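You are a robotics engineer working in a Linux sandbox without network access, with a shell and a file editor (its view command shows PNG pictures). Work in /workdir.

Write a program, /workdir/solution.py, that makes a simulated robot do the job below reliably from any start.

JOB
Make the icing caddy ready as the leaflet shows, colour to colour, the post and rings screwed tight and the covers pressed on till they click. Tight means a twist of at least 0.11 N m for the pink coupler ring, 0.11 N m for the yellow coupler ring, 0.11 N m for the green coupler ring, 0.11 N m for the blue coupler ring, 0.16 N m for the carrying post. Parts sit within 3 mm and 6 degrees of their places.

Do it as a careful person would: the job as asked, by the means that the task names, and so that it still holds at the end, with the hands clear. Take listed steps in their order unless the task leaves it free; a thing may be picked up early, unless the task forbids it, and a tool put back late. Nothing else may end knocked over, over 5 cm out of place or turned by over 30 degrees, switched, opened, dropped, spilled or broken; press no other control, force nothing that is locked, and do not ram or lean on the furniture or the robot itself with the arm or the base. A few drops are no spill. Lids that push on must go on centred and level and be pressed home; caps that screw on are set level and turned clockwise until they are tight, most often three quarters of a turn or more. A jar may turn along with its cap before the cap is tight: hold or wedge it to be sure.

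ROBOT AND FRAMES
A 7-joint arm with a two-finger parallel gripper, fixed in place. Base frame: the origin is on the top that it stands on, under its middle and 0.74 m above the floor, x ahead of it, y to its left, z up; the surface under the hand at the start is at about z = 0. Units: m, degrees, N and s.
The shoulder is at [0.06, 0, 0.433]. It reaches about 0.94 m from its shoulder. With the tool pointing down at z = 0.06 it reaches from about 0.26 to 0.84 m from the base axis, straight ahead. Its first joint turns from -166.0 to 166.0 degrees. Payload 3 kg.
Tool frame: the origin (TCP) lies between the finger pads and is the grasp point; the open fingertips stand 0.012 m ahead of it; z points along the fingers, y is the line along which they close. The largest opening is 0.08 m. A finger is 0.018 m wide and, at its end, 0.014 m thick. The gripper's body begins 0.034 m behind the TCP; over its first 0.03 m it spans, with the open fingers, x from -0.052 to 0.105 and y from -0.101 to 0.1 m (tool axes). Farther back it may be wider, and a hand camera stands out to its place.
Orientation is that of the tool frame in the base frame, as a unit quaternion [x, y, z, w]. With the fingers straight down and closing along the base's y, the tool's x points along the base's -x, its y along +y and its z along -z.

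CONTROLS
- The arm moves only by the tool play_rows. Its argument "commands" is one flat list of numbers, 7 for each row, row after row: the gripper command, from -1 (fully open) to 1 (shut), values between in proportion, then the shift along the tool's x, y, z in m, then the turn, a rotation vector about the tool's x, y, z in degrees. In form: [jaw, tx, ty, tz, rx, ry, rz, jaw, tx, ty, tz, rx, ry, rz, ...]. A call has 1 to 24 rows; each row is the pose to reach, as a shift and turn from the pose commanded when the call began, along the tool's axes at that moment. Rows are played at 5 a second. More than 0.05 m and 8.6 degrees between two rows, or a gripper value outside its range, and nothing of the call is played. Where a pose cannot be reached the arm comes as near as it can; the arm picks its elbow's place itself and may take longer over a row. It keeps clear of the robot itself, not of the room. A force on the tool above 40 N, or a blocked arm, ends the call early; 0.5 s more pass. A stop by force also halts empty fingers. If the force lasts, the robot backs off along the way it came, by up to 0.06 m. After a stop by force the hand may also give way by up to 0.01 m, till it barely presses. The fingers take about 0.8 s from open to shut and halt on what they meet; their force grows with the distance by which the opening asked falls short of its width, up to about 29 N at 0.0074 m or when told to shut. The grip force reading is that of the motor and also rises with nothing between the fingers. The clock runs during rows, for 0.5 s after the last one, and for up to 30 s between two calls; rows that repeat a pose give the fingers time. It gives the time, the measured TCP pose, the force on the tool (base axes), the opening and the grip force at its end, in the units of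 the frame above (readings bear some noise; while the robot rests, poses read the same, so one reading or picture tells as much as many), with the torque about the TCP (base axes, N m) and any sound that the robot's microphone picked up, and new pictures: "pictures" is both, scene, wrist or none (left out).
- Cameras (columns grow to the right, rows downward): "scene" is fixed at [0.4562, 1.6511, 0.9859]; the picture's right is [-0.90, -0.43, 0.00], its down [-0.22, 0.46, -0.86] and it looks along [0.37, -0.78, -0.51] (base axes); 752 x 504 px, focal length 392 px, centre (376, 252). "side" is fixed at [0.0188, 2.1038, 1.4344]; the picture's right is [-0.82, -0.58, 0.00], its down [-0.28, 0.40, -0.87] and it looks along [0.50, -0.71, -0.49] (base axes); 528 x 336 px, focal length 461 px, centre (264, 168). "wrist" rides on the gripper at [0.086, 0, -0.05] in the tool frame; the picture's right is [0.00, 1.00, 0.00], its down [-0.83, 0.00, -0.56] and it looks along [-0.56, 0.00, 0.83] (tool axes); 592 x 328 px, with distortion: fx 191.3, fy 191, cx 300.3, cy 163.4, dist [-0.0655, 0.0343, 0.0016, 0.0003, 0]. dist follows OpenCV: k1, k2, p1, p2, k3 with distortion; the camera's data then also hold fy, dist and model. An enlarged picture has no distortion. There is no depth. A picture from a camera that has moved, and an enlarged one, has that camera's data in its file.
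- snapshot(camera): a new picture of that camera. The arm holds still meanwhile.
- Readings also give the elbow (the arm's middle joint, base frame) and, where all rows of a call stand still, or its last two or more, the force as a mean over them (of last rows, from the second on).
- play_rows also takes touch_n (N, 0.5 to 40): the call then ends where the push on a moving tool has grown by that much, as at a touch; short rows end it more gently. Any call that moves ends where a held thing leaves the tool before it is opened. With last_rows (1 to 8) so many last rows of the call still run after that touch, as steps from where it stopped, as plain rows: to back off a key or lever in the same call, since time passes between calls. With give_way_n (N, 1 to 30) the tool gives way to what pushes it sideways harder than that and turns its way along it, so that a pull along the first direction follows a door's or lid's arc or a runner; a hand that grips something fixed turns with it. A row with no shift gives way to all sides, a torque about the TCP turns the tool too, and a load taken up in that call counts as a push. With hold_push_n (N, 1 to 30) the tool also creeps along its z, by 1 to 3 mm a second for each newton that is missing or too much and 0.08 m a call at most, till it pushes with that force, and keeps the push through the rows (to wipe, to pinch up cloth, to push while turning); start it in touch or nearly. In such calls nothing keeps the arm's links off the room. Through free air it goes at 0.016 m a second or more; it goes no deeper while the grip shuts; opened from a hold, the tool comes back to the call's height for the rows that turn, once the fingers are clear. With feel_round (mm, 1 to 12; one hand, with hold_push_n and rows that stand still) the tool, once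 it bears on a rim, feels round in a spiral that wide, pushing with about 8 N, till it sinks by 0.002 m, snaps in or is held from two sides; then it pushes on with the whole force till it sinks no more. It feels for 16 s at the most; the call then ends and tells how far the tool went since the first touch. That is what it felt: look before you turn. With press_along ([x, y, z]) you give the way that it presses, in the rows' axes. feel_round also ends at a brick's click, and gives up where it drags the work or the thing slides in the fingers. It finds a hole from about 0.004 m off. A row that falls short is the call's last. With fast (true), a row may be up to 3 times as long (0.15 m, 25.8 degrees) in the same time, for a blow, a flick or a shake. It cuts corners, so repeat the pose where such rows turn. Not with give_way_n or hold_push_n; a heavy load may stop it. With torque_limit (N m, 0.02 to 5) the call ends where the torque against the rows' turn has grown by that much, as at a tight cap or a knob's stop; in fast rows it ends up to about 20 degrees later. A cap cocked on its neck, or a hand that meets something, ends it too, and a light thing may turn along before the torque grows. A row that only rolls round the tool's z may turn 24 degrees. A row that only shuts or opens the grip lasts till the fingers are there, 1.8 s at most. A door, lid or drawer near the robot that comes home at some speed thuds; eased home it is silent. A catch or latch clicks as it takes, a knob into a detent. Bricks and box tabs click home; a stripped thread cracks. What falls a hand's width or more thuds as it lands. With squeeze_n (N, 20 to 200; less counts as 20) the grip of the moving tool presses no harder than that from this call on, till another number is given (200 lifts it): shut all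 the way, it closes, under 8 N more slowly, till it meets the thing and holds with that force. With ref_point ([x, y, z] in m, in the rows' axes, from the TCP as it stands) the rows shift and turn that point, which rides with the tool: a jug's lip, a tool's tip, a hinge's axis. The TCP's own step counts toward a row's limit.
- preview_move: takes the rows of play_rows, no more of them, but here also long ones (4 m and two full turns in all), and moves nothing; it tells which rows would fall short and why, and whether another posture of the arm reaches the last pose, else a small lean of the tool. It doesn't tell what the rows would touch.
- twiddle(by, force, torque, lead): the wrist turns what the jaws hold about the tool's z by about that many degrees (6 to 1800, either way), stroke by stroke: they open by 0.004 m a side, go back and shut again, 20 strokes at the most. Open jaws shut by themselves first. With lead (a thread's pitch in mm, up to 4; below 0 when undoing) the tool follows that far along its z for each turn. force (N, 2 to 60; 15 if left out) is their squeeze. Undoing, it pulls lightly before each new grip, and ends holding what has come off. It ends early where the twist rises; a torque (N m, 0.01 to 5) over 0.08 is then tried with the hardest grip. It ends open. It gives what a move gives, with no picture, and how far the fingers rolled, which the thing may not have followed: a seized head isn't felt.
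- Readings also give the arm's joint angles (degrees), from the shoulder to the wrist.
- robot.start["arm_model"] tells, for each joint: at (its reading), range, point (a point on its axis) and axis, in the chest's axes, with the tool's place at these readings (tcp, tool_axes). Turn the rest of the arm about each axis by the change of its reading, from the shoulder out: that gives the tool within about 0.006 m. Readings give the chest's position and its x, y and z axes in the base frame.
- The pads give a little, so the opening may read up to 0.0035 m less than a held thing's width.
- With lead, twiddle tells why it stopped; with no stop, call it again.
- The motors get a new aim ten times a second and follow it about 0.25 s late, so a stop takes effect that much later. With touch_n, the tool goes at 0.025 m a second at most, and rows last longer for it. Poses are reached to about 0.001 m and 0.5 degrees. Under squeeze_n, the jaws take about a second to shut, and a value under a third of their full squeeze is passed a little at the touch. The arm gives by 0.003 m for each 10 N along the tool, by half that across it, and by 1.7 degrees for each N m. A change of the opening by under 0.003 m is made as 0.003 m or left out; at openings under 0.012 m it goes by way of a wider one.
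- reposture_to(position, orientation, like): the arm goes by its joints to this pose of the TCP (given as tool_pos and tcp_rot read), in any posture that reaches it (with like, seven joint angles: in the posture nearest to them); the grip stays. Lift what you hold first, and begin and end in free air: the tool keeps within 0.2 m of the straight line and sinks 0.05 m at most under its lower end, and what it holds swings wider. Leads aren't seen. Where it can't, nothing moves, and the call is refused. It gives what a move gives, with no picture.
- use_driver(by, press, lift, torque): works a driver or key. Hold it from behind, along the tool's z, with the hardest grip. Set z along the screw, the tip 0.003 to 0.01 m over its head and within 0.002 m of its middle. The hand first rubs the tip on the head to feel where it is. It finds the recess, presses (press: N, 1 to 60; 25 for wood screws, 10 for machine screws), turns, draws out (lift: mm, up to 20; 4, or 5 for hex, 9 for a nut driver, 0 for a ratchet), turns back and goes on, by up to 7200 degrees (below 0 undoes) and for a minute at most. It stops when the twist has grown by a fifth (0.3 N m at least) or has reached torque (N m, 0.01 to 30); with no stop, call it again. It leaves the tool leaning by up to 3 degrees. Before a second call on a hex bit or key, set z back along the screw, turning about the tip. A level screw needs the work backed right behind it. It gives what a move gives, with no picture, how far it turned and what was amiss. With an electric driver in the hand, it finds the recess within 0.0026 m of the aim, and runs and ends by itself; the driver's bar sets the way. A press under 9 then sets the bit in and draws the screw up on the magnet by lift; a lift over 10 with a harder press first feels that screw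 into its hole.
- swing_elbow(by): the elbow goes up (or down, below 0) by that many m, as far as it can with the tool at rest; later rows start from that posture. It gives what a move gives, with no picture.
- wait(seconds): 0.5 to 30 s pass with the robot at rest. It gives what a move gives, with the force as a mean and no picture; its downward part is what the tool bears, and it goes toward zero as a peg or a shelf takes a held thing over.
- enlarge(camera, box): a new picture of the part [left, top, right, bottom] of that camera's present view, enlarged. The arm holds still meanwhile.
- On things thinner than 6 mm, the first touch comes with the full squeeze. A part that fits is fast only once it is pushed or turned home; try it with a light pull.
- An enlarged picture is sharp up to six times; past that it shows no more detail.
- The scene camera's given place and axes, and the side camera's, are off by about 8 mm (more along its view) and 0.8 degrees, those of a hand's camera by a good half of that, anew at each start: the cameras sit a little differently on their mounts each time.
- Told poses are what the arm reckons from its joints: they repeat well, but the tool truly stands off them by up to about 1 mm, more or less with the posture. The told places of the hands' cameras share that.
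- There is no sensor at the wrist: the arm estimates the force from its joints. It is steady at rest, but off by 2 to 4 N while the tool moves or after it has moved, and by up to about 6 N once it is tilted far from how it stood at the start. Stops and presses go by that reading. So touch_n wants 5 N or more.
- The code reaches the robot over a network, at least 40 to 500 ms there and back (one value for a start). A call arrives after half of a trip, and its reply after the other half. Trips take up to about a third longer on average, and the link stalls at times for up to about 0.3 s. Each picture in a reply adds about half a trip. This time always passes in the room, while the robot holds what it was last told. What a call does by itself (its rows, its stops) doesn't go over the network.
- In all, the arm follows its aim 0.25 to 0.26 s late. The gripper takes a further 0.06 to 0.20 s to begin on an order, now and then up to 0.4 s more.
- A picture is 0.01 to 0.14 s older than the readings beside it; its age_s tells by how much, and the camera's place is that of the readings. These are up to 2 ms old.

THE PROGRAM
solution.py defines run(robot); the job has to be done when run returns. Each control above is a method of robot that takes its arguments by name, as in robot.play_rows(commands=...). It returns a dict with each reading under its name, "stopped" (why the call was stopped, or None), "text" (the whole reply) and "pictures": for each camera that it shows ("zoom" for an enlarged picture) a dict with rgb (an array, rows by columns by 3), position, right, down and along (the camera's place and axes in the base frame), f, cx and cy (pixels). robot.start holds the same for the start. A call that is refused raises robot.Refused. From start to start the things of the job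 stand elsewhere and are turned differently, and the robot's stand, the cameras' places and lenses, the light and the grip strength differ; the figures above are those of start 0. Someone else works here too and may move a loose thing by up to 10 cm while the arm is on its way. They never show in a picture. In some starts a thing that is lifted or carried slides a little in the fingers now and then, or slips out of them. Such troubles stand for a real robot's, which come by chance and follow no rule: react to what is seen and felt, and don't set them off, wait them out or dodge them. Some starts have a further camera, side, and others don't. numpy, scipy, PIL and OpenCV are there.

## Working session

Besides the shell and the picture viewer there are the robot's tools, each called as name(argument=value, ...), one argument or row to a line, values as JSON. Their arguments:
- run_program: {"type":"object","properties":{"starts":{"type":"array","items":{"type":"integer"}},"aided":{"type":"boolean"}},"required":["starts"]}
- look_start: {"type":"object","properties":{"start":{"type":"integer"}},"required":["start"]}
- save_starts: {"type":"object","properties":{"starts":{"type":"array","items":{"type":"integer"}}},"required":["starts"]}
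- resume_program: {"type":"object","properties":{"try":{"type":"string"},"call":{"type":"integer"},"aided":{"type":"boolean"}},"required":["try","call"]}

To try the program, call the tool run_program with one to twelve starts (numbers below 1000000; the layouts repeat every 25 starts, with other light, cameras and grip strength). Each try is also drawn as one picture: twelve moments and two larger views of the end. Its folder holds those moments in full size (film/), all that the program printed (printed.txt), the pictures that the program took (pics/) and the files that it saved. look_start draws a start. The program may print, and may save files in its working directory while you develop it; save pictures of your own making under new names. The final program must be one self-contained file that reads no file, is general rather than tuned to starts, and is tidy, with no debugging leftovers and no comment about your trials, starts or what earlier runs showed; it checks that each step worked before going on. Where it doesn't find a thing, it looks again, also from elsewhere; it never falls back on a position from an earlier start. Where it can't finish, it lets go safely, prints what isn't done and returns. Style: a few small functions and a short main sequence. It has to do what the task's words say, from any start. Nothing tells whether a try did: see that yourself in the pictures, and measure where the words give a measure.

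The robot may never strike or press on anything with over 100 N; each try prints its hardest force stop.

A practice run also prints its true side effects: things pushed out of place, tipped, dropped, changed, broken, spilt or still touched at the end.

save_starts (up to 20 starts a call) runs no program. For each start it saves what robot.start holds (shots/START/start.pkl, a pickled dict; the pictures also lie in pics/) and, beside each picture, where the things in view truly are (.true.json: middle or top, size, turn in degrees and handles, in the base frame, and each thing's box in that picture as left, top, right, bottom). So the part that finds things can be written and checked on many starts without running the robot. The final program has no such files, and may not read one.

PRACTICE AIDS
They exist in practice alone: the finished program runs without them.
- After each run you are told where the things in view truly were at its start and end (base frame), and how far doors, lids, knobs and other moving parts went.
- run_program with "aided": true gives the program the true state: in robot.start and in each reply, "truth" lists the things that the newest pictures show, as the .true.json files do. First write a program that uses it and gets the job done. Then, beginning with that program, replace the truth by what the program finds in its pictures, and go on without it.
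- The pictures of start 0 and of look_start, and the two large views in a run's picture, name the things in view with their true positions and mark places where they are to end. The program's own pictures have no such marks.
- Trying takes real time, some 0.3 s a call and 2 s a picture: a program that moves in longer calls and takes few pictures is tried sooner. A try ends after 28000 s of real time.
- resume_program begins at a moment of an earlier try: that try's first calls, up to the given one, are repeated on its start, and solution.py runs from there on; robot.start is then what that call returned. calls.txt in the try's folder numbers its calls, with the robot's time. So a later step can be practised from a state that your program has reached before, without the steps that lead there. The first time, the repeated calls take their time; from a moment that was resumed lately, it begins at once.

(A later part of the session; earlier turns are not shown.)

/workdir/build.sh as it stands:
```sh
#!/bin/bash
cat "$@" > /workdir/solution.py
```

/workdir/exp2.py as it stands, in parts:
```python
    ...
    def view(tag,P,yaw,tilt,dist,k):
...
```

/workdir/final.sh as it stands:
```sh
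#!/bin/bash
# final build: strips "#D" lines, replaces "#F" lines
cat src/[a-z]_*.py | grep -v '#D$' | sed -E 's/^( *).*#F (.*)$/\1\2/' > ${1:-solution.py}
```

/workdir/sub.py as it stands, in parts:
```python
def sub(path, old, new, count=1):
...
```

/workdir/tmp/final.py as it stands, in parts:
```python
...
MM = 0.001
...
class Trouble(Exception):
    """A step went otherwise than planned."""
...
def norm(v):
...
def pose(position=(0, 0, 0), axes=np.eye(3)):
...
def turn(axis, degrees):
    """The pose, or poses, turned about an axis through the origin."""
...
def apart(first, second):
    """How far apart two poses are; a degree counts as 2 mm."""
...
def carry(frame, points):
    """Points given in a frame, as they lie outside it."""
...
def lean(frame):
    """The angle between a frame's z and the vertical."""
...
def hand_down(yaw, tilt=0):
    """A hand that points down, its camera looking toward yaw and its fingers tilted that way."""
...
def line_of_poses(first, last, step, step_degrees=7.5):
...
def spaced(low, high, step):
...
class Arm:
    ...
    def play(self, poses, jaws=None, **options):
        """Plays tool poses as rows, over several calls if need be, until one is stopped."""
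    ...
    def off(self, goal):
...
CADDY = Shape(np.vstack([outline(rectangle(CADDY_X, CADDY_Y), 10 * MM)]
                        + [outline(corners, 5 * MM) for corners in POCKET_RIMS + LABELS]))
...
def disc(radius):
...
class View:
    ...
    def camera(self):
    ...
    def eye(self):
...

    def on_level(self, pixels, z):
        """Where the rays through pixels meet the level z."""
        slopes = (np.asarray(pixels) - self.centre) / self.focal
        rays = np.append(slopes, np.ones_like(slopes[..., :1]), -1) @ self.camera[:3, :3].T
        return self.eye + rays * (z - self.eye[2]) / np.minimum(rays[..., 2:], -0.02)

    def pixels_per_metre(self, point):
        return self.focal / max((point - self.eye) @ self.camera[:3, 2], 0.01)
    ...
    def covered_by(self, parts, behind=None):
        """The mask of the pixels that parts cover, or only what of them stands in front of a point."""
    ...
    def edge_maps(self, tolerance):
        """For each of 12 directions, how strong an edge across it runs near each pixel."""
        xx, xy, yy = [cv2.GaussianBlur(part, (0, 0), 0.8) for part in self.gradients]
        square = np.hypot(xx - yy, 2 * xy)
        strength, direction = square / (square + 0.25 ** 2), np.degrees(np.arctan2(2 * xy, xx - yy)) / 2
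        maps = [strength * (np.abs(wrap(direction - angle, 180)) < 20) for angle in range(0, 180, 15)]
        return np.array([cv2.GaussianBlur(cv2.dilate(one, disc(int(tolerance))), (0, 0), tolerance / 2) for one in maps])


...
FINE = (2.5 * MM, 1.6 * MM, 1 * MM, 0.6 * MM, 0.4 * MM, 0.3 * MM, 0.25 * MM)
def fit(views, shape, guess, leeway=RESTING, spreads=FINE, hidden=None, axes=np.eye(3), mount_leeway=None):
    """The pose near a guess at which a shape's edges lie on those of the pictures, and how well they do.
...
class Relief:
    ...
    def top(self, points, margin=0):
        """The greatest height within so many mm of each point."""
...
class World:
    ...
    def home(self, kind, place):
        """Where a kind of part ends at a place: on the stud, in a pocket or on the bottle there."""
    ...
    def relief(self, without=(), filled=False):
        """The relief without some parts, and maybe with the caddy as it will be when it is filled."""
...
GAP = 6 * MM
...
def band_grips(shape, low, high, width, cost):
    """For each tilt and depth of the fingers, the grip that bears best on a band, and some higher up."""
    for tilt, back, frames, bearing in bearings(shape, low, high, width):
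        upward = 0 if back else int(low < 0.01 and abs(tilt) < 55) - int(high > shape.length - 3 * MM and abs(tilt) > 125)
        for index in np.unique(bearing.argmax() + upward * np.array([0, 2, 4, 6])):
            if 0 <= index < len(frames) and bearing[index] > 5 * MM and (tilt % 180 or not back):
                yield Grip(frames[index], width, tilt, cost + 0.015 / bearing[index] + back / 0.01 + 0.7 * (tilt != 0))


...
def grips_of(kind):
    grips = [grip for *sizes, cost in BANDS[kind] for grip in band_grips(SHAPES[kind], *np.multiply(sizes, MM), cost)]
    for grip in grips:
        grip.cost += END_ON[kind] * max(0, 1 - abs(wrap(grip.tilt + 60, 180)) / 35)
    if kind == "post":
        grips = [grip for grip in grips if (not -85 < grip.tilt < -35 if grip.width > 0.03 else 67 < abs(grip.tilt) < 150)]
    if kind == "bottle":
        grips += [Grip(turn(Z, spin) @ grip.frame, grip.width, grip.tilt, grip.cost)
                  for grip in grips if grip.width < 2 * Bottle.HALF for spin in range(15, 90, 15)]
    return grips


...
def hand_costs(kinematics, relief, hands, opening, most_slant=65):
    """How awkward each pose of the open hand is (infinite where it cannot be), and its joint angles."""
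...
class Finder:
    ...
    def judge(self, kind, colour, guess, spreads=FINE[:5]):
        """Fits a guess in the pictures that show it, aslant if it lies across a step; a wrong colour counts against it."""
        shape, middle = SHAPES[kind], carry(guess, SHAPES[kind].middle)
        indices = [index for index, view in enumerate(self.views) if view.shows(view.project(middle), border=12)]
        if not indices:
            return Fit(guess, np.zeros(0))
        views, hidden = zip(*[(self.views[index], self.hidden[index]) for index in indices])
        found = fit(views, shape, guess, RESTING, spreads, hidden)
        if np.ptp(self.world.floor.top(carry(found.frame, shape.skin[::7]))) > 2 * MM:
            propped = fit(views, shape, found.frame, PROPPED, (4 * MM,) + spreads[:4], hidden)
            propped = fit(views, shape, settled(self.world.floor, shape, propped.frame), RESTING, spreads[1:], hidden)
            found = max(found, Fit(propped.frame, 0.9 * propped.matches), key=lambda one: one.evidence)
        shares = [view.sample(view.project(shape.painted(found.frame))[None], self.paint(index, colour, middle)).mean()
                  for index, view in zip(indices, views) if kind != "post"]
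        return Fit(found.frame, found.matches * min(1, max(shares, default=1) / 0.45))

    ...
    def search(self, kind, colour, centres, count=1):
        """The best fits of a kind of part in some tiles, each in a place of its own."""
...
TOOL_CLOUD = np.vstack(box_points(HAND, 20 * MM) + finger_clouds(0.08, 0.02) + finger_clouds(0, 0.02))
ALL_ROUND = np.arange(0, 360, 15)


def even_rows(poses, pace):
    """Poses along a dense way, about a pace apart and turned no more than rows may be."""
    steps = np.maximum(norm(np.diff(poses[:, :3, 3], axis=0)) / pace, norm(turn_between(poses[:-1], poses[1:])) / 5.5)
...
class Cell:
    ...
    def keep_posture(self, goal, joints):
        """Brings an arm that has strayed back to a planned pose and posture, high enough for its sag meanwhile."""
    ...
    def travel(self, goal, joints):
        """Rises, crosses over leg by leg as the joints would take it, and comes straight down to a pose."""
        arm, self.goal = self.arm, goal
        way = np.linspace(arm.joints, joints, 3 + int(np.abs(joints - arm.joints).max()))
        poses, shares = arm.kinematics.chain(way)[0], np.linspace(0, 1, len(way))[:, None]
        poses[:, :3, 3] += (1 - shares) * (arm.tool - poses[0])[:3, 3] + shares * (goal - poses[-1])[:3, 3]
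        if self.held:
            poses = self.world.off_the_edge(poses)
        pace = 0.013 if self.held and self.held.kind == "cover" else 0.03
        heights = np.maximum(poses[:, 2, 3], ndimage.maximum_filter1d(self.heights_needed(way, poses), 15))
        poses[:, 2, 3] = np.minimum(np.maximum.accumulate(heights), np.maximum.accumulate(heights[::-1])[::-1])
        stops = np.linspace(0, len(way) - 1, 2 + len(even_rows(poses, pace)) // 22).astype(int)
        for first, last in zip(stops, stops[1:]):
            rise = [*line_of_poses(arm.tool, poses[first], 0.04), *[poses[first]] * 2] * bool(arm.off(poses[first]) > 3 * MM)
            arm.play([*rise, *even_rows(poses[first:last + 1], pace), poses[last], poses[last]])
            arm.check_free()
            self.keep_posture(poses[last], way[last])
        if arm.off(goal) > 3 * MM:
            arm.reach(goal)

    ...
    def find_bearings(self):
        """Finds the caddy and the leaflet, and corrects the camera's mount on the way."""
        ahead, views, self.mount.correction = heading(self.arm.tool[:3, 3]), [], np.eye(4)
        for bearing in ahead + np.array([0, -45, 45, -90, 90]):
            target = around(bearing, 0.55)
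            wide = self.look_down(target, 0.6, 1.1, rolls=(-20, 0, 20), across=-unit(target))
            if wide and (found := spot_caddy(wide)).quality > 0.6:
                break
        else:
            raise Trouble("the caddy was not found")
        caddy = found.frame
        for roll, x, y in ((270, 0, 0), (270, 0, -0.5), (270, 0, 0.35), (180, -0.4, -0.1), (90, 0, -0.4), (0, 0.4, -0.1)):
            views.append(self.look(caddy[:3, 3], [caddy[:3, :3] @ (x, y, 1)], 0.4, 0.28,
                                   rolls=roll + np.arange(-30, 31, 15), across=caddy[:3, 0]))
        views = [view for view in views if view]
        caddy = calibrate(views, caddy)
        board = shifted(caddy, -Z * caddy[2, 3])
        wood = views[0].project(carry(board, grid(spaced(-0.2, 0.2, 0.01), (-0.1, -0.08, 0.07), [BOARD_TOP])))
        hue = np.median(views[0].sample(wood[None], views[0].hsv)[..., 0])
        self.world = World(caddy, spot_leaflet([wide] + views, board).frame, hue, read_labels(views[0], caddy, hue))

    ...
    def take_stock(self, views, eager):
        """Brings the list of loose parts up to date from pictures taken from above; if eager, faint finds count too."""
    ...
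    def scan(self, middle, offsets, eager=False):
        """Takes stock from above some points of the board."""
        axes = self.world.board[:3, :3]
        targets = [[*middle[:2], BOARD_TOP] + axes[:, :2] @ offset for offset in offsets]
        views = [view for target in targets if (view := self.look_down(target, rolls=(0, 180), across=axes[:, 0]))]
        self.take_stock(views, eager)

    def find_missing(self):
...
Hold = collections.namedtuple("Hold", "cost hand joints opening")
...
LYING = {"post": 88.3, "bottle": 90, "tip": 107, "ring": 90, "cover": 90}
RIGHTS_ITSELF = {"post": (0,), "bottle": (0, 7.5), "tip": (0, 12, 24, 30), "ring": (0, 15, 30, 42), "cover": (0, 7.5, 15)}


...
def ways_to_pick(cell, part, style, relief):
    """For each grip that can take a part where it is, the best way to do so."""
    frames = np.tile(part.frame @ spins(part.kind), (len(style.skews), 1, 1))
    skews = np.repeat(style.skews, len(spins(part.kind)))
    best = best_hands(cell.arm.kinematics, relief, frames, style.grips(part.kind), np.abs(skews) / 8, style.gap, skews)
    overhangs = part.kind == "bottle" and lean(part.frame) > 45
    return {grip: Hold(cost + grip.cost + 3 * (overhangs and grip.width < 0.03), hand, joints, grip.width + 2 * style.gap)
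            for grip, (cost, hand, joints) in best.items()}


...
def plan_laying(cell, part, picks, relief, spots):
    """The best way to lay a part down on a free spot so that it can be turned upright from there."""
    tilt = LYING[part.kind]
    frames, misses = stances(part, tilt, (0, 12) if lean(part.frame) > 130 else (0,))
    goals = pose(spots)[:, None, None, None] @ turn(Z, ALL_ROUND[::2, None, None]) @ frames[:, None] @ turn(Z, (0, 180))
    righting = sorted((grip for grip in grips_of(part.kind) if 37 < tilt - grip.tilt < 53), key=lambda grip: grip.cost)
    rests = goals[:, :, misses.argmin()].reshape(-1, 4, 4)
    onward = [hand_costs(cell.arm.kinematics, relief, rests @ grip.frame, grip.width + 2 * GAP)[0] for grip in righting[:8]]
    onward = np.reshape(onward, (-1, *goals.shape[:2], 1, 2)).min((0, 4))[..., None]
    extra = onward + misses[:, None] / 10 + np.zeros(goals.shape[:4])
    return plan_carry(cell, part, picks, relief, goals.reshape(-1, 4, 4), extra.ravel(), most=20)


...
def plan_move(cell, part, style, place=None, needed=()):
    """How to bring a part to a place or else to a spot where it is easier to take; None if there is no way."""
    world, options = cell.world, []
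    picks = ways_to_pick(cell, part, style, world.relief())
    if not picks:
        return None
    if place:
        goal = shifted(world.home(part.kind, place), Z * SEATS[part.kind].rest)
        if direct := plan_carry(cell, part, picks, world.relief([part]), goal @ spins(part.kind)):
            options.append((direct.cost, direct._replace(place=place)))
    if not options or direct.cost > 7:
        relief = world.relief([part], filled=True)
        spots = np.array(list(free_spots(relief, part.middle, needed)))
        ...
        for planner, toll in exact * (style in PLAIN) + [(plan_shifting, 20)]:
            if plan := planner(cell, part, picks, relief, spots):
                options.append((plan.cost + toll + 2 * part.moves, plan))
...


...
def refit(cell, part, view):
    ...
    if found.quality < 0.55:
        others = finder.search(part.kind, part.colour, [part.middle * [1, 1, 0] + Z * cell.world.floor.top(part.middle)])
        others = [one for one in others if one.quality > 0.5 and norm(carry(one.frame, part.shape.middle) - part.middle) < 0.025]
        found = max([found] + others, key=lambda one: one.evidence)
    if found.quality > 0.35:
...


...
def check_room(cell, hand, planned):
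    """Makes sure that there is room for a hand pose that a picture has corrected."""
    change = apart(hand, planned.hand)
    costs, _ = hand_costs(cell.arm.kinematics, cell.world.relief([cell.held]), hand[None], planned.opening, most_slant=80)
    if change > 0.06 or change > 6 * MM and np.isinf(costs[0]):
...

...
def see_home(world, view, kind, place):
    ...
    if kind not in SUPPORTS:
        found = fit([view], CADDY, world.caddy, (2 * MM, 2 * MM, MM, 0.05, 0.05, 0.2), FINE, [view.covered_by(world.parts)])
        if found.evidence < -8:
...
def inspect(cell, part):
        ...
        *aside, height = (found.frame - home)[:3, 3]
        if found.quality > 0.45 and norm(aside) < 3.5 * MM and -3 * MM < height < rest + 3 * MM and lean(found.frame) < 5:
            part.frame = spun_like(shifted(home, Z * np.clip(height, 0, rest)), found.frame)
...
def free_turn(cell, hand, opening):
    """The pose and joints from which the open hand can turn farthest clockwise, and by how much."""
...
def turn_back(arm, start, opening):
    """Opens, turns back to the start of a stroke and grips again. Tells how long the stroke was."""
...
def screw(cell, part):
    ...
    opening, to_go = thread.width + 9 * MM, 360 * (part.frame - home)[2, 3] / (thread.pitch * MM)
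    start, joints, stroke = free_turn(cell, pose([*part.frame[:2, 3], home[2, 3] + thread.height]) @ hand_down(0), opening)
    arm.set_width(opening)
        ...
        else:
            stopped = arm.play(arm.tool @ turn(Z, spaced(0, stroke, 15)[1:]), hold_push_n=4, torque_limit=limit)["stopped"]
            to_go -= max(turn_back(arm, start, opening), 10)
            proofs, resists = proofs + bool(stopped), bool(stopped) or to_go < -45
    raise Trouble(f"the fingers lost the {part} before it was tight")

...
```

```bash
cd /workdir && cat > tmp/ed.py <<'E'
import sys; sys.path.insert(0,'.')
from sub import sub
sub('d_view','''        return np.array([cv2.GaussianBlur(cv2.dilate(one, disc(int(tolerance))), (0, 0), tolerance / 2) for one in maps])
''','''        maps = [cv2.dilate(one, disc(int(tolerance))) for one in maps]
        return np.array([cv2.GaussianBlur(one, (0, 0), tolerance / 2) for one in maps])
''')
sub('d_view','''    def on_level(self, pixels, z):
        """Where the rays through pixels meet the level z."""
        slopes = (np.asarray(pixels) - self.centre) / self.focal
        rays = np.append(slopes, np.ones_like(slopes[..., :1]), -1) @ self.camera[:3, :3].T
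        return self.eye + rays * (z - self.eye[2]) / np.minimum(rays[..., 2:], -0.02)

''','')
sub('f_plan','''        upward = 0 if back else int(low < 0.01 and abs(tilt) < 55) - int(high > shape.length - 3 * MM and abs(tilt) > 125)
        for index in np.unique(bearing.argmax() + upward * np.array([0, 2, 4, 6])):
''','''        upward = int(low < 0.01 and abs(tilt) < 55) - int(high > shape.length - 3 * MM and abs(tilt) > 125)
        for index in np.unique(bearing.argmax() + upward * np.array([0] if back else [0, 2, 4, 6])):
''')
sub('f_plan','''        grips = [grip for grip in grips if (not -85''','''        grips = [grip for grip in grips
                 if (not -85''')
sub('g_find','Fits a guess in the pictures that show it, aslant if it lies across a step; a wrong colour counts against it.','Fits a guess in the pictures that show it, aslant if it lies across a step. A wrong colour lowers its score.'.replace(' in the pictures that show it',' in the pictures'))
sub('h_cell','''            rise = [*line_of_poses(arm.tool, poses[first], 0.04), *[poses[first]] * 2] * bool(arm.off(poses[first]) > 3 * MM)
            arm.play([*rise, *even_rows(poses[first:last + 1], pace), poses[last], poses[last]])
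''','''            leg = poses[first:last + 1]
            rise = [*line_of_poses(arm.tool, leg[0], 0.04), leg[0], leg[0]] if arm.off(leg[0]) > 3 * MM else []
            arm.play([*rise, *even_rows(leg, pace), leg[-1], leg[-1]])
''')
sub('h_cell','self.keep_posture(poses[last], way[last])','self.keep_posture(leg[-1], way[last])')
sub('h_cell','''        for roll, x, y in ((270, 0, 0), (270, 0, -0.5), (270, 0, 0.35), (180, -0.4, -0.1), (90, 0, -0.4), (0, 0.4, -0.1)):''','''        for roll, x, y in CALIBRATION_VIEWS:''')
sub('h_cell','''ALL_ROUND = np.arange(0, 360, 15)
''','''ALL_ROUND = np.arange(0, 360, 15)

# The camera's roll, and its slant along and across the caddy, in the pictures that correct its mount.
CALIBRATION_VIEWS = ((270, 0, 0), (270, 0, -0.5), (270, 0, 0.35), (180, -0.4, -0.1), (90, 0, -0.4), (0, 0.4, -0.1))
''')
sub('i_move','''"tip": (0, 12, 24, 30), "ring": (0, 15, 30, 42), "cover": (0, 7.5, 15)}''','''"tip": (0, 12, 24, 30), "ring": (0, 15, 30, 42),
                 "cover": (0, 7.5, 15)}''')
sub('i_move','''    return {grip: Hold(cost + grip.cost + 3 * (overhangs and grip.width < 0.03), hand, joints, grip.width + 2 * style.gap)
            for grip, (cost, hand, joints) in best.items()}''','''    return {grip: Hold(cost + grip.cost + 3 * (overhangs and grip.width < 0.03), *stand, grip.width + 2 * style.gap)
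            for grip, (cost, *stand) in best.items()}''')
sub('i_move','''grip.width + 2 * GAP)[0] for grip in righting[:8]]''','''grip.width + 2 * GAP)[0]
              for grip in righting[:8]]''')
sub('j_hand','''        others = finder.search(part.kind, part.colour, [part.middle * [1, 1, 0] + Z * cell.world.floor.top(part.middle)])
        others = [one for one in others if one.quality > 0.5 and norm(carry(one.frame, part.shape.middle) - part.middle) < 0.025]
''','''        beneath = part.middle * [1, 1, 0] + Z * cell.world.floor.top(part.middle)
        others = [one for one in finder.search(part.kind, part.colour, [beneath])
                  if one.quality > 0.5 and norm(carry(one.frame, part.shape.middle) - part.middle) < 0.025]
''')
sub('j_hand','''    change = apart(hand, planned.hand)
    costs, _ = hand_costs(cell.arm.kinematics, cell.world.relief([cell.held]), hand[None], planned.opening, most_slant=80)''','''    change, relief = apart(hand, planned.hand), cell.world.relief([cell.held])
    costs, _ = hand_costs(cell.arm.kinematics, relief, hand[None], planned.opening, most_slant=80)''')
sub('k_seat','''        found = fit([view], CADDY, world.caddy, (2 * MM, 2 * MM, MM, 0.05, 0.05, 0.2), FINE, [view.covered_by(world.parts)])''','''        leeway = (2 * MM, 2 * MM, MM, 0.05, 0.05, 0.2)
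        found = fit([view], CADDY, world.caddy, leeway, FINE, [view.covered_by(world.parts)])''')
sub('k_seat','''        if found.quality > 0.45 and norm(aside) < 3.5 * MM and -3 * MM < height < rest + 3 * MM and lean(found.frame) < 5:''','''        at_home = norm(aside) < 3.5 * MM and -3 * MM < height < rest + 3 * MM and lean(found.frame) < 5
        if found.quality > 0.45 and at_home:''')
sub('k_seat','''    start, joints, stroke = free_turn(cell, pose([*part.frame[:2, 3], home[2, 3] + thread.height]) @ hand_down(0), opening)''','''    hand = pose([*part.frame[:2, 3], home[2, 3] + thread.height]) @ hand_down(0)
    start, joints, stroke = free_turn(cell, hand, opening)''')
sub('k_seat','''            stopped = arm.play(arm.tool @ turn(Z, spaced(0, stroke, 15)[1:]), hold_push_n=4, torque_limit=limit)["stopped"]
            to_go -= max(turn_back(arm, start, opening), 10)
            proofs, resists = proofs + bool(stopped), bool(stopped) or to_go < -45''','''            arm.play(arm.tool @ turn(Z, spaced(0, stroke, 15)[1:]), hold_push_n=4, torque_limit=limit)
            stopped = bool(arm.reply["stopped"])
            to_go -= max(turn_back(arm, start, opening), 10)
            proofs, resists = proofs + stopped, stopped or to_go < -45''')
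sub('h_cell','''        views = [view for view in views if view]
''','''        if len(views := [view for view in views if view]) < 3:
            raise Trouble("the caddy could not be seen from enough sides")
''')
sub('h_cell','''        self.take_stock(views, eager)
''','''        if views:
            self.take_stock(views, eager)
''')
sub('i_move','''            if plan := planner(cell, part, picks, relief, spots):''','''            if len(spots) and (plan := planner(cell, part, picks, relief, spots)):''')
E
python3 tmp/ed.py; ./final.sh tmp/final.py; awk 'length>120' tmp/final.py; python3 unused.py; grep -n "copy\." src/*.py; ./build.sh src/[a-z]_*.py dev.py; export OMP_NUM_THREADS=1 OPENBLAS_NUM_THREADS=1; (python3 t4.py tmp/st{1,2,3,4,5,6,7,8,9}.pkl > tmp/r1.txt 2>&1 &) ; timeout 560 python3 t4.py tmp/st{10,11,12,13,14,15,16,17,18}.pkl > tmp/r2.txt 2>&1; grep -h "all placed\|STUCK\|Error" tmp/r1.txt tmp/r2.txt | tr '\n' ' '
```

```text
unused numpy
unused run
unused __str__
False False 1984
src/c_shapes.py:61:        upper = copy.copy(self)
  all placed in 20 moves   all placed in 20 moves   all placed in 21 moves   all placed in 23 moves   all placed in 21 moves   all placed in 20 moves   all placed in 22 moves   all placed in 17 moves   all placed in 20 moves   all placed in 20 moves   all placed in 19 moves   all placed in 19 moves   all placed in 21 moves   all placed in 21 moves   all placed in 20 moves   all placed in 25 moves 
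```

```bash
cd /workdir && cp -r src tmp/src_v8 && ./build.sh src/[a-z]_*.py dev.py && wc -l solution.py && cat final.sh build.sh sl.sh dev.py
```

```text
2058 solution.py
#!/bin/bash
# final build: strips "#D" lines, replaces "#F" lines
cat src/[a-z]_*.py | grep -v '#D$' | sed -E 's/^( *).*#F (.*)$/\1\2/' > ${1:-solution.py}
#!/bin/bash
cat "$@" > /workdir/solution.py
#!/bin/bash
# short log: sl.sh RUN  (only what is unusual)
d=$(ls -d runs/$1* | head -1); echo "== $d"
python3 - $d/log.txt <<'PY'
import sys,re
L=open(sys.argv[1]).read().split('\n'); last=''
for l in L:
    t=l.split()
    if len(t)<2: continue
    k=t[1]; s=None
    num=lambda x:[float(v) for v in re.findall(r'-?\d+\.?\d*(?:e-?\+?\d+)?',x)]
    if k.startswith('#'):
        last=k
        l=re.sub(r'stops so far: \d+(, the hardest at \d+ N)?|mean force: \[[^]]*\]|; the commanded pose.*| T \[[^]]*\]','',l)
        if re.search('leant|blocked|passed its limit|REFUSED|left the tool|thud|crack|felt|short',l): s=l
    elif k=='TROUBLE': s=l[:110]
    elif k in('found','refit','grip','seated','support','caddy'):
        q,e=num(l[7:])[:2]
        if q<0.5: s=l
        if k=='grip' and max(map(abs,num(l[7:])[2:8]))>5: s=l
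    elif k=='PLAN':
        if 'None' in l or num(l[7:])[0]>5: s=l
    elif k=='felt': s=l
    elif k=='twist' and not 0.2<num(l[7:])[0]<0.5: s=l
    elif k=='touch' and abs(num(l[7:])[2])>2.5: s=l
    if s: print(last if not k.startswith('#') else '',re.sub(r' +',' ',s)[:200])
print('real time',L[-2].split()[0])
PY


# ---- development helpers
import pickle, time, base64, zlib
np.set_printoptions(precision=2, suppress=True, linewidth=200)
_T0 = time.time()
def dbg(*a):
    with open('log.txt', 'a') as f:
        print('%6.0f' % (time.time() - _T0), *['%.3g' % x if isinstance(x, (float, np.floating)) else x for x in a], file=f)
class Logged:
    def __init__(self, robot):
        self._r, self.start, self.Refused, self.n = robot, robot.start, robot.Refused, 0
    def __getattr__(self, name):
        def call(**k):
            self.n += 1
            short = {a: b for a, b in k.items() if a not in ('commands', 'position', 'orientation', 'like', 'box', 'camera')}
            if 'commands' in k:
                c = np.array(k['commands']).reshape(-1, 7); short = f"{len(c)}r j{c[-1,0]:.2f} {(c[-1,1:4]*1e3).round(1)} {c[-1,4:].round(1)} {short or ''}"
            try: r = getattr(self._r, name)(**k)
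            except self.Refused as e:
                dbg(f'#{self.n}', name, short, 'REFUSED', e); raise
            if name == 'enlarge': dbg(f'#{self.n} pic'); return r
            extra = [l for l in r['text'].split('\n') if not l.split(':')[0].strip() in ('clock','tool_pos','tcp_rot','ft_force','ft_torque','width','finger_force','joint angles','elbow','chest position','chest axes',"joints allow a turn about the tool's z of")]
            dbg(f'#{self.n}', name[:4], short, '-> t%.1f' % r['clock'], (np.array(r['tool_pos'])*1e3).round(1), 'F', r['ft_force'], 'T', r['ft_torque'], 'w%.1f' % (r['width']*1e3), 'q', np.round(r['joint angles']).astype(int), ' | '.join(extra))
            return r
        return call
def _plain(p): return {k: v for k, v in p.__dict__.items() if k != 'shape'}
def save_state(cell, name, **more):
    w = cell.world
    if w is None or cell.robot is None: return
    a, p = cell.arm, cell.plan
    st = dict(kin=a.kinematics.__dict__, mount=cell.mount.__dict__, jaw=a.jaw, sounds=a.sounds, aim=cell.goal, tool=a.tool, joints=a.joints, width=a.width, caddy=w.caddy, leaflet=w.leaflet, hue=w.hue, pockets=w.pockets, n=cell.robot.n,
              parts=[_plain(q) for q in w.parts], blanks=[_plain(q) for q in w.blanks], held=w.parts.index(cell.held) if cell.held else None, grip=cell.grip, more=more,
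              plan=p and (p.cost, (p.grip.frame, p.grip.width, p.grip.tilt, p.grip.cost, p.grip.rough), tuple(p.pick), tuple(p.put), p.place))
    pickle.dump(st, open(f'state_{cell.robot.n:04d}.pkl', 'wb')); dbg('STATE', cell.robot.n)
def load_state(cls, robot, st):
    cell = cls.__new__(cls); cell.robot = robot
    arm = cell.arm = Arm.__new__(Arm); arm.robot = robot; arm.kinematics = Kinematics.__new__(Kinematics); arm.kinematics.__dict__ = {'shunned': [], **st['kin']}
    arm.jaw, arm.sounds, cell.goal, arm.tool, arm.joints, arm.width = [st.get(k) for k in ('jaw', 'sounds', 'aim', 'tool', 'joints', 'width')]
    if robot is not None:
        robot.n = st['n']; arm.sounds = arm.sounds or ''
        arm.read(robot.start if 'tool_pos' in robot.start else robot.wait(seconds=0.5))
    cell.mount = Mount.__new__(Mount); cell.mount.__dict__ = st['mount']
    w = cell.world = World(st['caddy'], st['leaflet'], st['hue'], st.get('pockets', dict(zip(COLOURS, POCKETS))))
    for name in ('parts', 'blanks'):
        for d in st.get(name, []):
            p = Part(d['kind'], d['colour'], d['frame']); p.__dict__.update(d); getattr(w, name).append(p)
    cell.held = None if st['held'] is None else w.parts[st['held']]; cell.grip = st['grip']; p = st.get('plan')
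    cell.plan = p and Plan(p[0], cell.held, Grip(*p[1]), Hold(*p[2]), Hold(*p[3]), p[4])
    return cell
STATE = None
def resumed(robot):
    if STATE is None: return Cell(robot)
    cell = load_state(Cell, robot, STATE)
    if STATE['more'].get('upset'): recover(cell, None)
    return cell
```

run_program(
  starts=[22,23,24,44],
)

```text
start 22: the program ran to its end; ended at 1111 s after 464 calls; force stops 2, the hardest at 80 N; side effects: none; picture: runs/030_start22/film.png
truly, at the start (base frame, m): pink icing bottle middle [0.744, 0.073, 0.028], turned 46.0 degrees; star piping tip middle [0.723, 0.3, 0.032], turned 50.0 degrees; yellow icing bottle middle [0.59, 0.208, 0.065], turned 61.0 degrees; star piping tip middle [0.663, 0.255, 0.032], turned -154.0 degrees; green icing bottle middle [0.543, 0.113, 0.065], turned 48.0 degrees; star piping tip middle [0.284, 0.616, 0.032], turned 49.0 degrees; blue icing bottle middle [0.408, 0.089, 0.022], turned -144.0 degrees; star piping tip middle [0.343, 0.295, 0.032], turned -97.0 degrees; pink coupler ring middle [0.421, 0.562, 0.023], turned 171.0 degrees; pink tip cover middle [0.252, 0.644, 0.028], turned -39.0 degrees; yellow coupler ring middle [0.202, 0.67, 0.023], turned -45.0 degrees; yellow tip cover middle [0.054, 0.645, 0.028], turned 176.0 degrees; green coupler ring middle [0.226, 0.448, 0.023], turned -57.0 degrees; green tip cover middle [0.134, 0.698, 0.028], turned -28.0 degrees; blue coupler ring middle [0.122, 0.576, 0.023], turned -158.0 degrees; blue tip cover middle [0.633, 0.465, 0.014], turned 28.0 degrees
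truly, at the end (base frame, m): pink icing bottle middle [0.461, 0.314, 0.075], turned 135.0 degrees; star piping tip middle [0.473, 0.395, 0.022], turned 51.0 degrees; yellow icing bottle middle [0.405, 0.371, 0.075], turned 43.0 degrees; star piping tip middle [0.323, 0.454, 0.134], turned 174.0 degrees; green icing bottle middle [0.323, 0.453, 0.075], turned -135.0 degrees; star piping tip middle [0.406, 0.371, 0.134], turned 69.0 degrees; blue icing bottle middle [0.266, 0.509, 0.075], turned 45.0 degrees; star piping tip middle [0.461, 0.315, 0.134], turned -160.0 degrees; pink coupler ring middle [0.421, 0.562, 0.023], turned 171.0 degrees; pink tip cover middle [0.258, 0.64, 0.028], turned -38.0 degrees; yellow coupler ring middle [0.202, 0.67, 0.023], turned -45.0 degrees; yellow tip cover middle [0.048, 0.646, 0.028], turned 177.0 degrees; green coupler ring middle [-0.08, 0.69, 0.009], turned -51.0 degrees; green tip cover middle [0.14, 0.696, 0.028], turned -21.0 degrees; blue coupler ring middle [0.122, 0.576, 0.023], turned -158.0 degrees; blue tip cover middle [0.633, 0.465, 0.014], turned 28.0 degrees
Trouble: the pink bottle did not go into its place
Trouble: things lie otherwise than was planned for
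Trouble: the arm was stopped on its way (stopped in row 7: the held thing left the tool; the commanded pose is now the measured one)
Trouble: the blue bottle did not go into its place
Trouble: the arm was stopped on its way (stopped in row 12: the held thing left the tool; the commanded pose is now the measured one)
Trouble: the fingers did not get the tip
Trouble: the fingers did not get the tip
Trouble: no tip was found that the hand can take
Trouble: no tip was found that the hand can take
Trouble: no tip was found that the hand can take
Trouble: no tip was found that the hand can take
Not done: tip (blue), ring (pink), ring (yellow), ring (green), ring (blue), cover (pink), cover (yellow), cover (green), cover (blue)

start 23: the program ran to its end; ended at 1558 s after 655 calls; force stops 0; side effects: none; picture: runs/030_start23/film.png
truly, at the start (base frame, m): pink icing bottle middle [0.533, -0.12, 0.022], turned -116.0 degrees; star piping tip middle [0.636, -0.012, 0.032], turned -9.0 degrees; yellow icing bottle middle [0.72, 0.206, 0.065], turned -52.0 degrees; green icing bottle middle [0.791, 0.056, 0.065], turned -143.0 degrees; star piping tip middle [0.488, 0.419, 0.032], turned 180.0 degrees; blue icing bottle middle [0.544, 0.043, 0.065], turned 11.0 degrees; star piping tip middle [0.658, 0.124, 0.032], turned -62.0 degrees; pink coupler ring middle [0.585, 0.382, 0.023], turned -7.0 degrees; pink tip cover middle [0.306, 0.263, 0.028], turned 109.0 degrees; yellow coupler ring middle [0.416, 0.568, 0.017], turned 147.0 degrees; yellow tip cover middle [0.237, 0.548, 0.028], turned 148.0 degrees; green coupler ring middle [0.146, 0.419, 0.023], turned 80.0 degrees; green tip cover middle [0.424, 0.395, 0.028], turned 175.0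 degrees; blue coupler ring middle [0.272, 0.595, 0.023], turned 133.0 degrees; blue tip cover middle [0.308, 0.476, 0.028], turned -145.0 degrees; carrying post middle [0.81, 0.143, 0.022], turned 60.0 degrees
truly, at the end (base frame, m): pink icing bottle middle [0.567, 0.138, 0.075], turned -46.0 degrees; yellow icing bottle middle [0.51, 0.195, 0.075], turned -135.0 degrees; green icing bottle middle [0.429, 0.278, 0.075], turned -136.0 degrees; star piping tip middle [0.567, 0.138, 0.134], turned -32.0 degrees; blue icing bottle middle [0.373, 0.335, 0.075], turned 133.0 degrees; pink coupler ring middle [0.567, 0.138, 0.113], turned 131.0 degrees; pink tip cover middle [0.567, 0.138, 0.139], turned 79.0 degrees; yellow coupler ring middle [0.51, 0.195, 0.113], turned -89.0 degrees; yellow tip cover middle [0.51, 0.195, 0.139], turned -34.0 degrees; green coupler ring middle [0.429, 0.278, 0.113], turned -151.0 degrees; green tip cover middle [0.429, 0.278, 0.139], turned 20.0 degrees; blue coupler ring middle [0.373, 0.335, 0.113], turned -91.0 degrees; blue tip cover middle [0.373, 0.335, 0.139], turned 18.0 degrees; carrying post middle [0.469, 0.236, 0.11], turned -50.0 degrees; icing caddy leaflet middle [0.324, 0.082, 0.133], turned 135.0 degrees; icing caddy middle [0.474, 0.24, 0.038], turned 134.0 degrees
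Trouble: the tip is no longer where it was
Trouble: things lie otherwise than was planned for
Trouble: the green cover did not go into its place
Trouble: the arm was stopped on its way (stopped in row 17: the held thing left the tool; the commanded pose is now the measured one)
The caddy is ready.

start 24: the program ran to its end; ended at 1224 s after 504 calls; force stops 0; side effects: none; picture: runs/030_start24/film.png
truly, at the start (base frame, m): pink icing bottle middle [0.687, -0.104, 0.065], turned -109.0 degrees; star piping tip middle [0.738, -0.047, 0.032], turned -38.0 degrees; yellow icing bottle middle [0.612, -0.042, 0.065], turned 34.0 degrees; green icing bottle middle [0.69, -0.277, 0.022], turned 149.0 degrees; blue icing bottle middle [0.786, 0.168, 0.065], turned -48.0 degrees; star piping tip middle [0.465, 0.123, 0.032], turned 108.0 degrees; pink coupler ring middle [0.36, 0.418, 0.023], turned -118.0 degrees; pink tip cover middle [0.384, 0.525, 0.028], turned -175.0 degrees; yellow coupler ring middle [0.317, 0.493, 0.023], turned -17.0 degrees; yellow tip cover middle [0.426, 0.383, 0.028], turned 172.0 degrees; green coupler ring middle [0.209, 0.347, 0.023], turned -40.0 degrees; green tip cover middle [0.507, 0.532, 0.014], turned 34.0 degrees; blue coupler ring middle [0.418, 0.148, 0.023], turned -157.0 degrees; blue tip cover middle [0.578, 0.369, 0.028], turned -56.0 degrees; carrying post middle [0.644, 0.187, 0.029], turned -126.0 degrees
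truly, at the end (base frame, m): pink icing bottle middle [0.639, 0.066, 0.075], turned -45.0 degrees; yellow icing bottle middle [0.582, 0.122, 0.075], turned -135.0 degrees; green icing bottle middle [0.5, 0.205, 0.075], turned -135.0 degrees; blue icing bottle middle [0.444, 0.261, 0.075], turned 45.0 degrees; pink coupler ring middle [0.639, 0.066, 0.113], turned 66.0 degrees; pink tip cover middle [0.639, 0.066, 0.139], turned -61.0 degrees; yellow coupler ring middle [0.582, 0.122, 0.113], turned 120.0 degrees; yellow tip cover middle [0.582, 0.122, 0.139], turned -85.0 degrees; green coupler ring middle [0.5, 0.205, 0.113], turned 4.0 degrees; green tip cover middle [0.5, 0.205, 0.139], turned -112.0 degrees; blue coupler ring middle [0.444, 0.261, 0.113], turned 144.0 degrees; blue tip cover middle [0.444, 0.261, 0.139], turned 72.0 degrees; carrying post middle [0.541, 0.163, 0.11], turned -97.0 degrees; icing caddy middle [0.545, 0.167, 0.038], turned 135.0 degrees; icing caddy leaflet middle [0.3, 0.048, 0.133], turned 132.0 degrees; icing work board middle [0.566, 0.191, 0.013], turned 135.0 degrees
The caddy is ready.

start 44: the program ran to its end; ended at 1848 s after 849 calls; force stops 0; side effects: none; picture: runs/030_start44/film.png
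truly, at the start (base frame, m): pink icing bottle middle [0.66, 0.213, 0.065], turned -131.0 degrees; star piping tip middle [0.607, 0.23, 0.032], turned -140.0 degrees; yellow icing bottle middle [0.467, 0.486, 0.065], turned -33.0 degrees; star piping tip middle [0.636, 0.315, 0.032], turned -51.0 degrees; green icing bottle middle [0.484, 0.267, 0.065], turned -131.0 degrees; star piping tip middle [0.302, 0.665, 0.032], turned 160.0 degrees; blue icing bottle middle [0.593, 0.126, 0.065], turned 18.0 degrees; star piping tip middle [0.56, 0.396, 0.032], turned -107.0 degrees; pink coupler ring middle [0.067, 0.699, 0.023], turned 133.0 degrees; pink tip cover middle [0.262, 0.706, 0.028], turned -80.0 degrees; yellow coupler ring middle [0.002, 0.516, 0.018], turned -49.0 degrees; yellow tip cover middle [0.178, 0.403, 0.028], turned -157.0 degrees; green coupler ring middle [0.385, 0.537, 0.023], turned 164.0 degrees; green tip cover middle [0.13, 0.688, 0.028], turned -4.0 degrees; blue coupler ring middle [0.181, 0.774, 0.023], turned 95.0 degrees; blue tip cover middle [0.025, 0.655, 0.028], turned 103.0 degrees
truly, at the end (base frame, m): pink icing bottle middle [0.39, 0.315, 0.075], turned -47.0 degrees; star piping tip middle [0.195, 0.51, 0.134], turned -2.0 degrees; yellow icing bottle middle [0.334, 0.372, 0.075], turned 135.0 degrees; star piping tip middle [0.252, 0.453, 0.134], turned 74.0 degrees; green icing bottle middle [0.252, 0.453, 0.075], turned -47.0 degrees; star piping tip middle [0.39, 0.315, 0.134], turned 142.0 degrees; blue icing bottle middle [0.195, 0.51, 0.075], turned 133.0 degrees; star piping tip middle [0.334, 0.372, 0.134], turned -175.0 degrees; pink coupler ring middle [0.39, 0.315, 0.113], turned -77.0 degrees; pink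 tip cover middle [0.263, 0.703, 0.027], turned -74.0 degrees; yellow coupler ring middle [0.335, 0.372, 0.121], turned 155.0 degrees; yellow tip cover middle [0.08, 0.566, 0.028], turned 123.0 degrees; green coupler ring middle [0.252, 0.453, 0.113], turned 90.0 degrees; green tip cover middle [0.137, 0.687, 0.028], turned -8.0 degrees; blue coupler ring middle [0.195, 0.51, 0.113], turned 178.0 degrees; blue tip cover middle [0.024, 0.662, 0.028], turned 100.0 degrees
Trouble: the tip is no longer where it was
Trouble: things lie otherwise than was planned for
Trouble: things lie otherwise than was planned for
Trouble: the yellow ring is not in its place
Trouble: no ring was found that the hand can take
Trouble: no ring was found that the hand can take
Trouble: no ring was found that the hand can take
Trouble: no ring was found that the hand can take
Not done: ring (yellow), cover (pink), cover (yellow), cover (green), cover (blue)
```

```bash
cd /workdir && ./sl.sh 030_start22 | cut -c1-190
```

```text
== runs/030_start22
#40  68 found pink bottle 0.492 22.3 [0.75 0.07 0.02] 90 0
#40  170 PLAN green ring None 1.07 0 0.035 0.047 [0.23 0.45 0.02] 0.000975
#54  222 PLAN post None 2.5 -97.5 0.032 0.044 [0.48 0.52 0.02] 95.6
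#111  454 PLAN blue bottle None 3.01 -97.5 0.044 0.056 [0.41 0.09 0.02] 90
#124  487 PLAN pink bottle pink 7.74 -60 0.044 0.056 [0.75 0.07 0.02] 90
#127  493 refit pink bottle 0.354 -7.27 [-6.75 1.98 0. ] [-0. -0. 2.03]
#134  514 grip pink bottle 0.49 12 [0.49 0.42 1.13] [ 4.31 -4.29 -0.01]
#136  519 touch [ 0.02 -0.4 17.66] [-1.5, -0.8, -2.4]
#138  524 felt again [-0.08 -0.2 17.46]
#139  572 felt [ 0.22 -2.7 16.96]
#140  574 TROUBLE the pink bottle did not go into its place
#155  611 PLAN pink bottle None 5.22 60 0.044 0.056 [0.75 0.07 0.02] 90
#167  640 grip pink bottle 0.608 11.2 [ 0.12 -1.02 -1.38] [-23.01 -0. -0.07]
#167  640 TROUBLE things lie otherwise than was planned for
#184  684 PLAN pink bottle pink 9.37 60 0.025 0.037 [0.75 0.07 0.02] 90
  746 #211 play 24r j1.00 [302.4 -36.5 31.7] [ 23.9 21.1 -94.9] -> t549.5 [642.9 20.5 68.7] F [-3.0, 0.1, 0.2] w0.0 q [-11 50 5 103 45 50 24] stopped in row 7: the held thing left the tool
#211  746 TROUBLE the arm was stopped on its way (stopped in row 7: the held thing left the tool; the commanded p
#221  766 found blue bottle 0.463 27.2 [0.64 0.02 0.02] 90 0
#221  767 PLAN blue bottle blue 6.31 52.5 0.044 0.056 [ 0.64 -0.01 0.02] 90
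#234  805 grip blue bottle 0.646 18.2 [-0.51 -0.22 0.61] [-5.72 5.13 -0.04]
#236  811 touch [ 0.5 0.05 20.68] [-2.6, -0.1, -2.2]
#238  815 felt again [-0.3 -0.35 20.28]
#239  859 felt [-4.8 -3.45 6.98]
#240  862 TROUBLE the blue bottle did not go into its place
#256  917 PLAN blue bottle blue 8.02 -52.5 0.044 0.056 [ 0.64 -0.01 0.02] 90
#271  961 seated blue bottle 0.411 1.48 [-1.05 1.51 -0.5 ] 0.427
  1174 #349 play 24r j1.00 [ 396.9 269.1 -151.2] [-0.1 0.2 15.7] -> t878.1 [509. 395. 146.2] F [-0.8, -0.1, -2.6] w0.0 q [ 57 36 -16 115 18 32 36] heard: thud | stopped in row 12: the held t
#349  1174 TROUBLE the arm was stopped on its way (stopped in row 12: the held thing left the tool; the commanded 
#358  1193 found tip 0.466 16.6 [0.41 0.44 0.05] 107 0
#358  1195 PLAN tip None 13.1 128 0.0482 0.0522 [0.5 0.38 0.02] 107
  1217 #367 play 2r j1.00 [ 0. -0. 0.] [-0. 0. 0.] -> t921.0 [509.8 383.2 47.9] F [-1.9, -2.0, -1.1] w0.0 q [ 38 54 2 94 -4 52 -181] | | stopped in row 1: the force on the tool passed its li
#367  1217 TROUBLE the fingers did not get the tip
#376  1240 PLAN tip None 12.6 -90 0.0482 0.0522 [0.49 0.4 0.02] 107
  1256 #384 play 2r j1.00 [0. 0. 0.] [ 0. -0. -0.] -> t957.1 [496.6 398.9 44.8] F [0.7, -1.3, 1.3] w0.0 q [ 41 53 2 98 -8 46 -186] | | stopped in row 1: the force on the tool passed its limi
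#384  1256 TROUBLE the fingers did not get the tip
#393  1279 TROUBLE no tip was found that the hand can take
#416  1324 found tip 0.481 13.9 [0.39 0.45 0.06] 0.000629 0
#416  1324 TROUBLE no tip was found that the hand can take
#440  1372 found tip 0.489 15.3 [0.39 0.45 0.06] 0.000754 0
#440  1372 TROUBLE no tip was found that the hand can take
#463  1417 TROUBLE no tip was found that the hand can take
real time 1421
```

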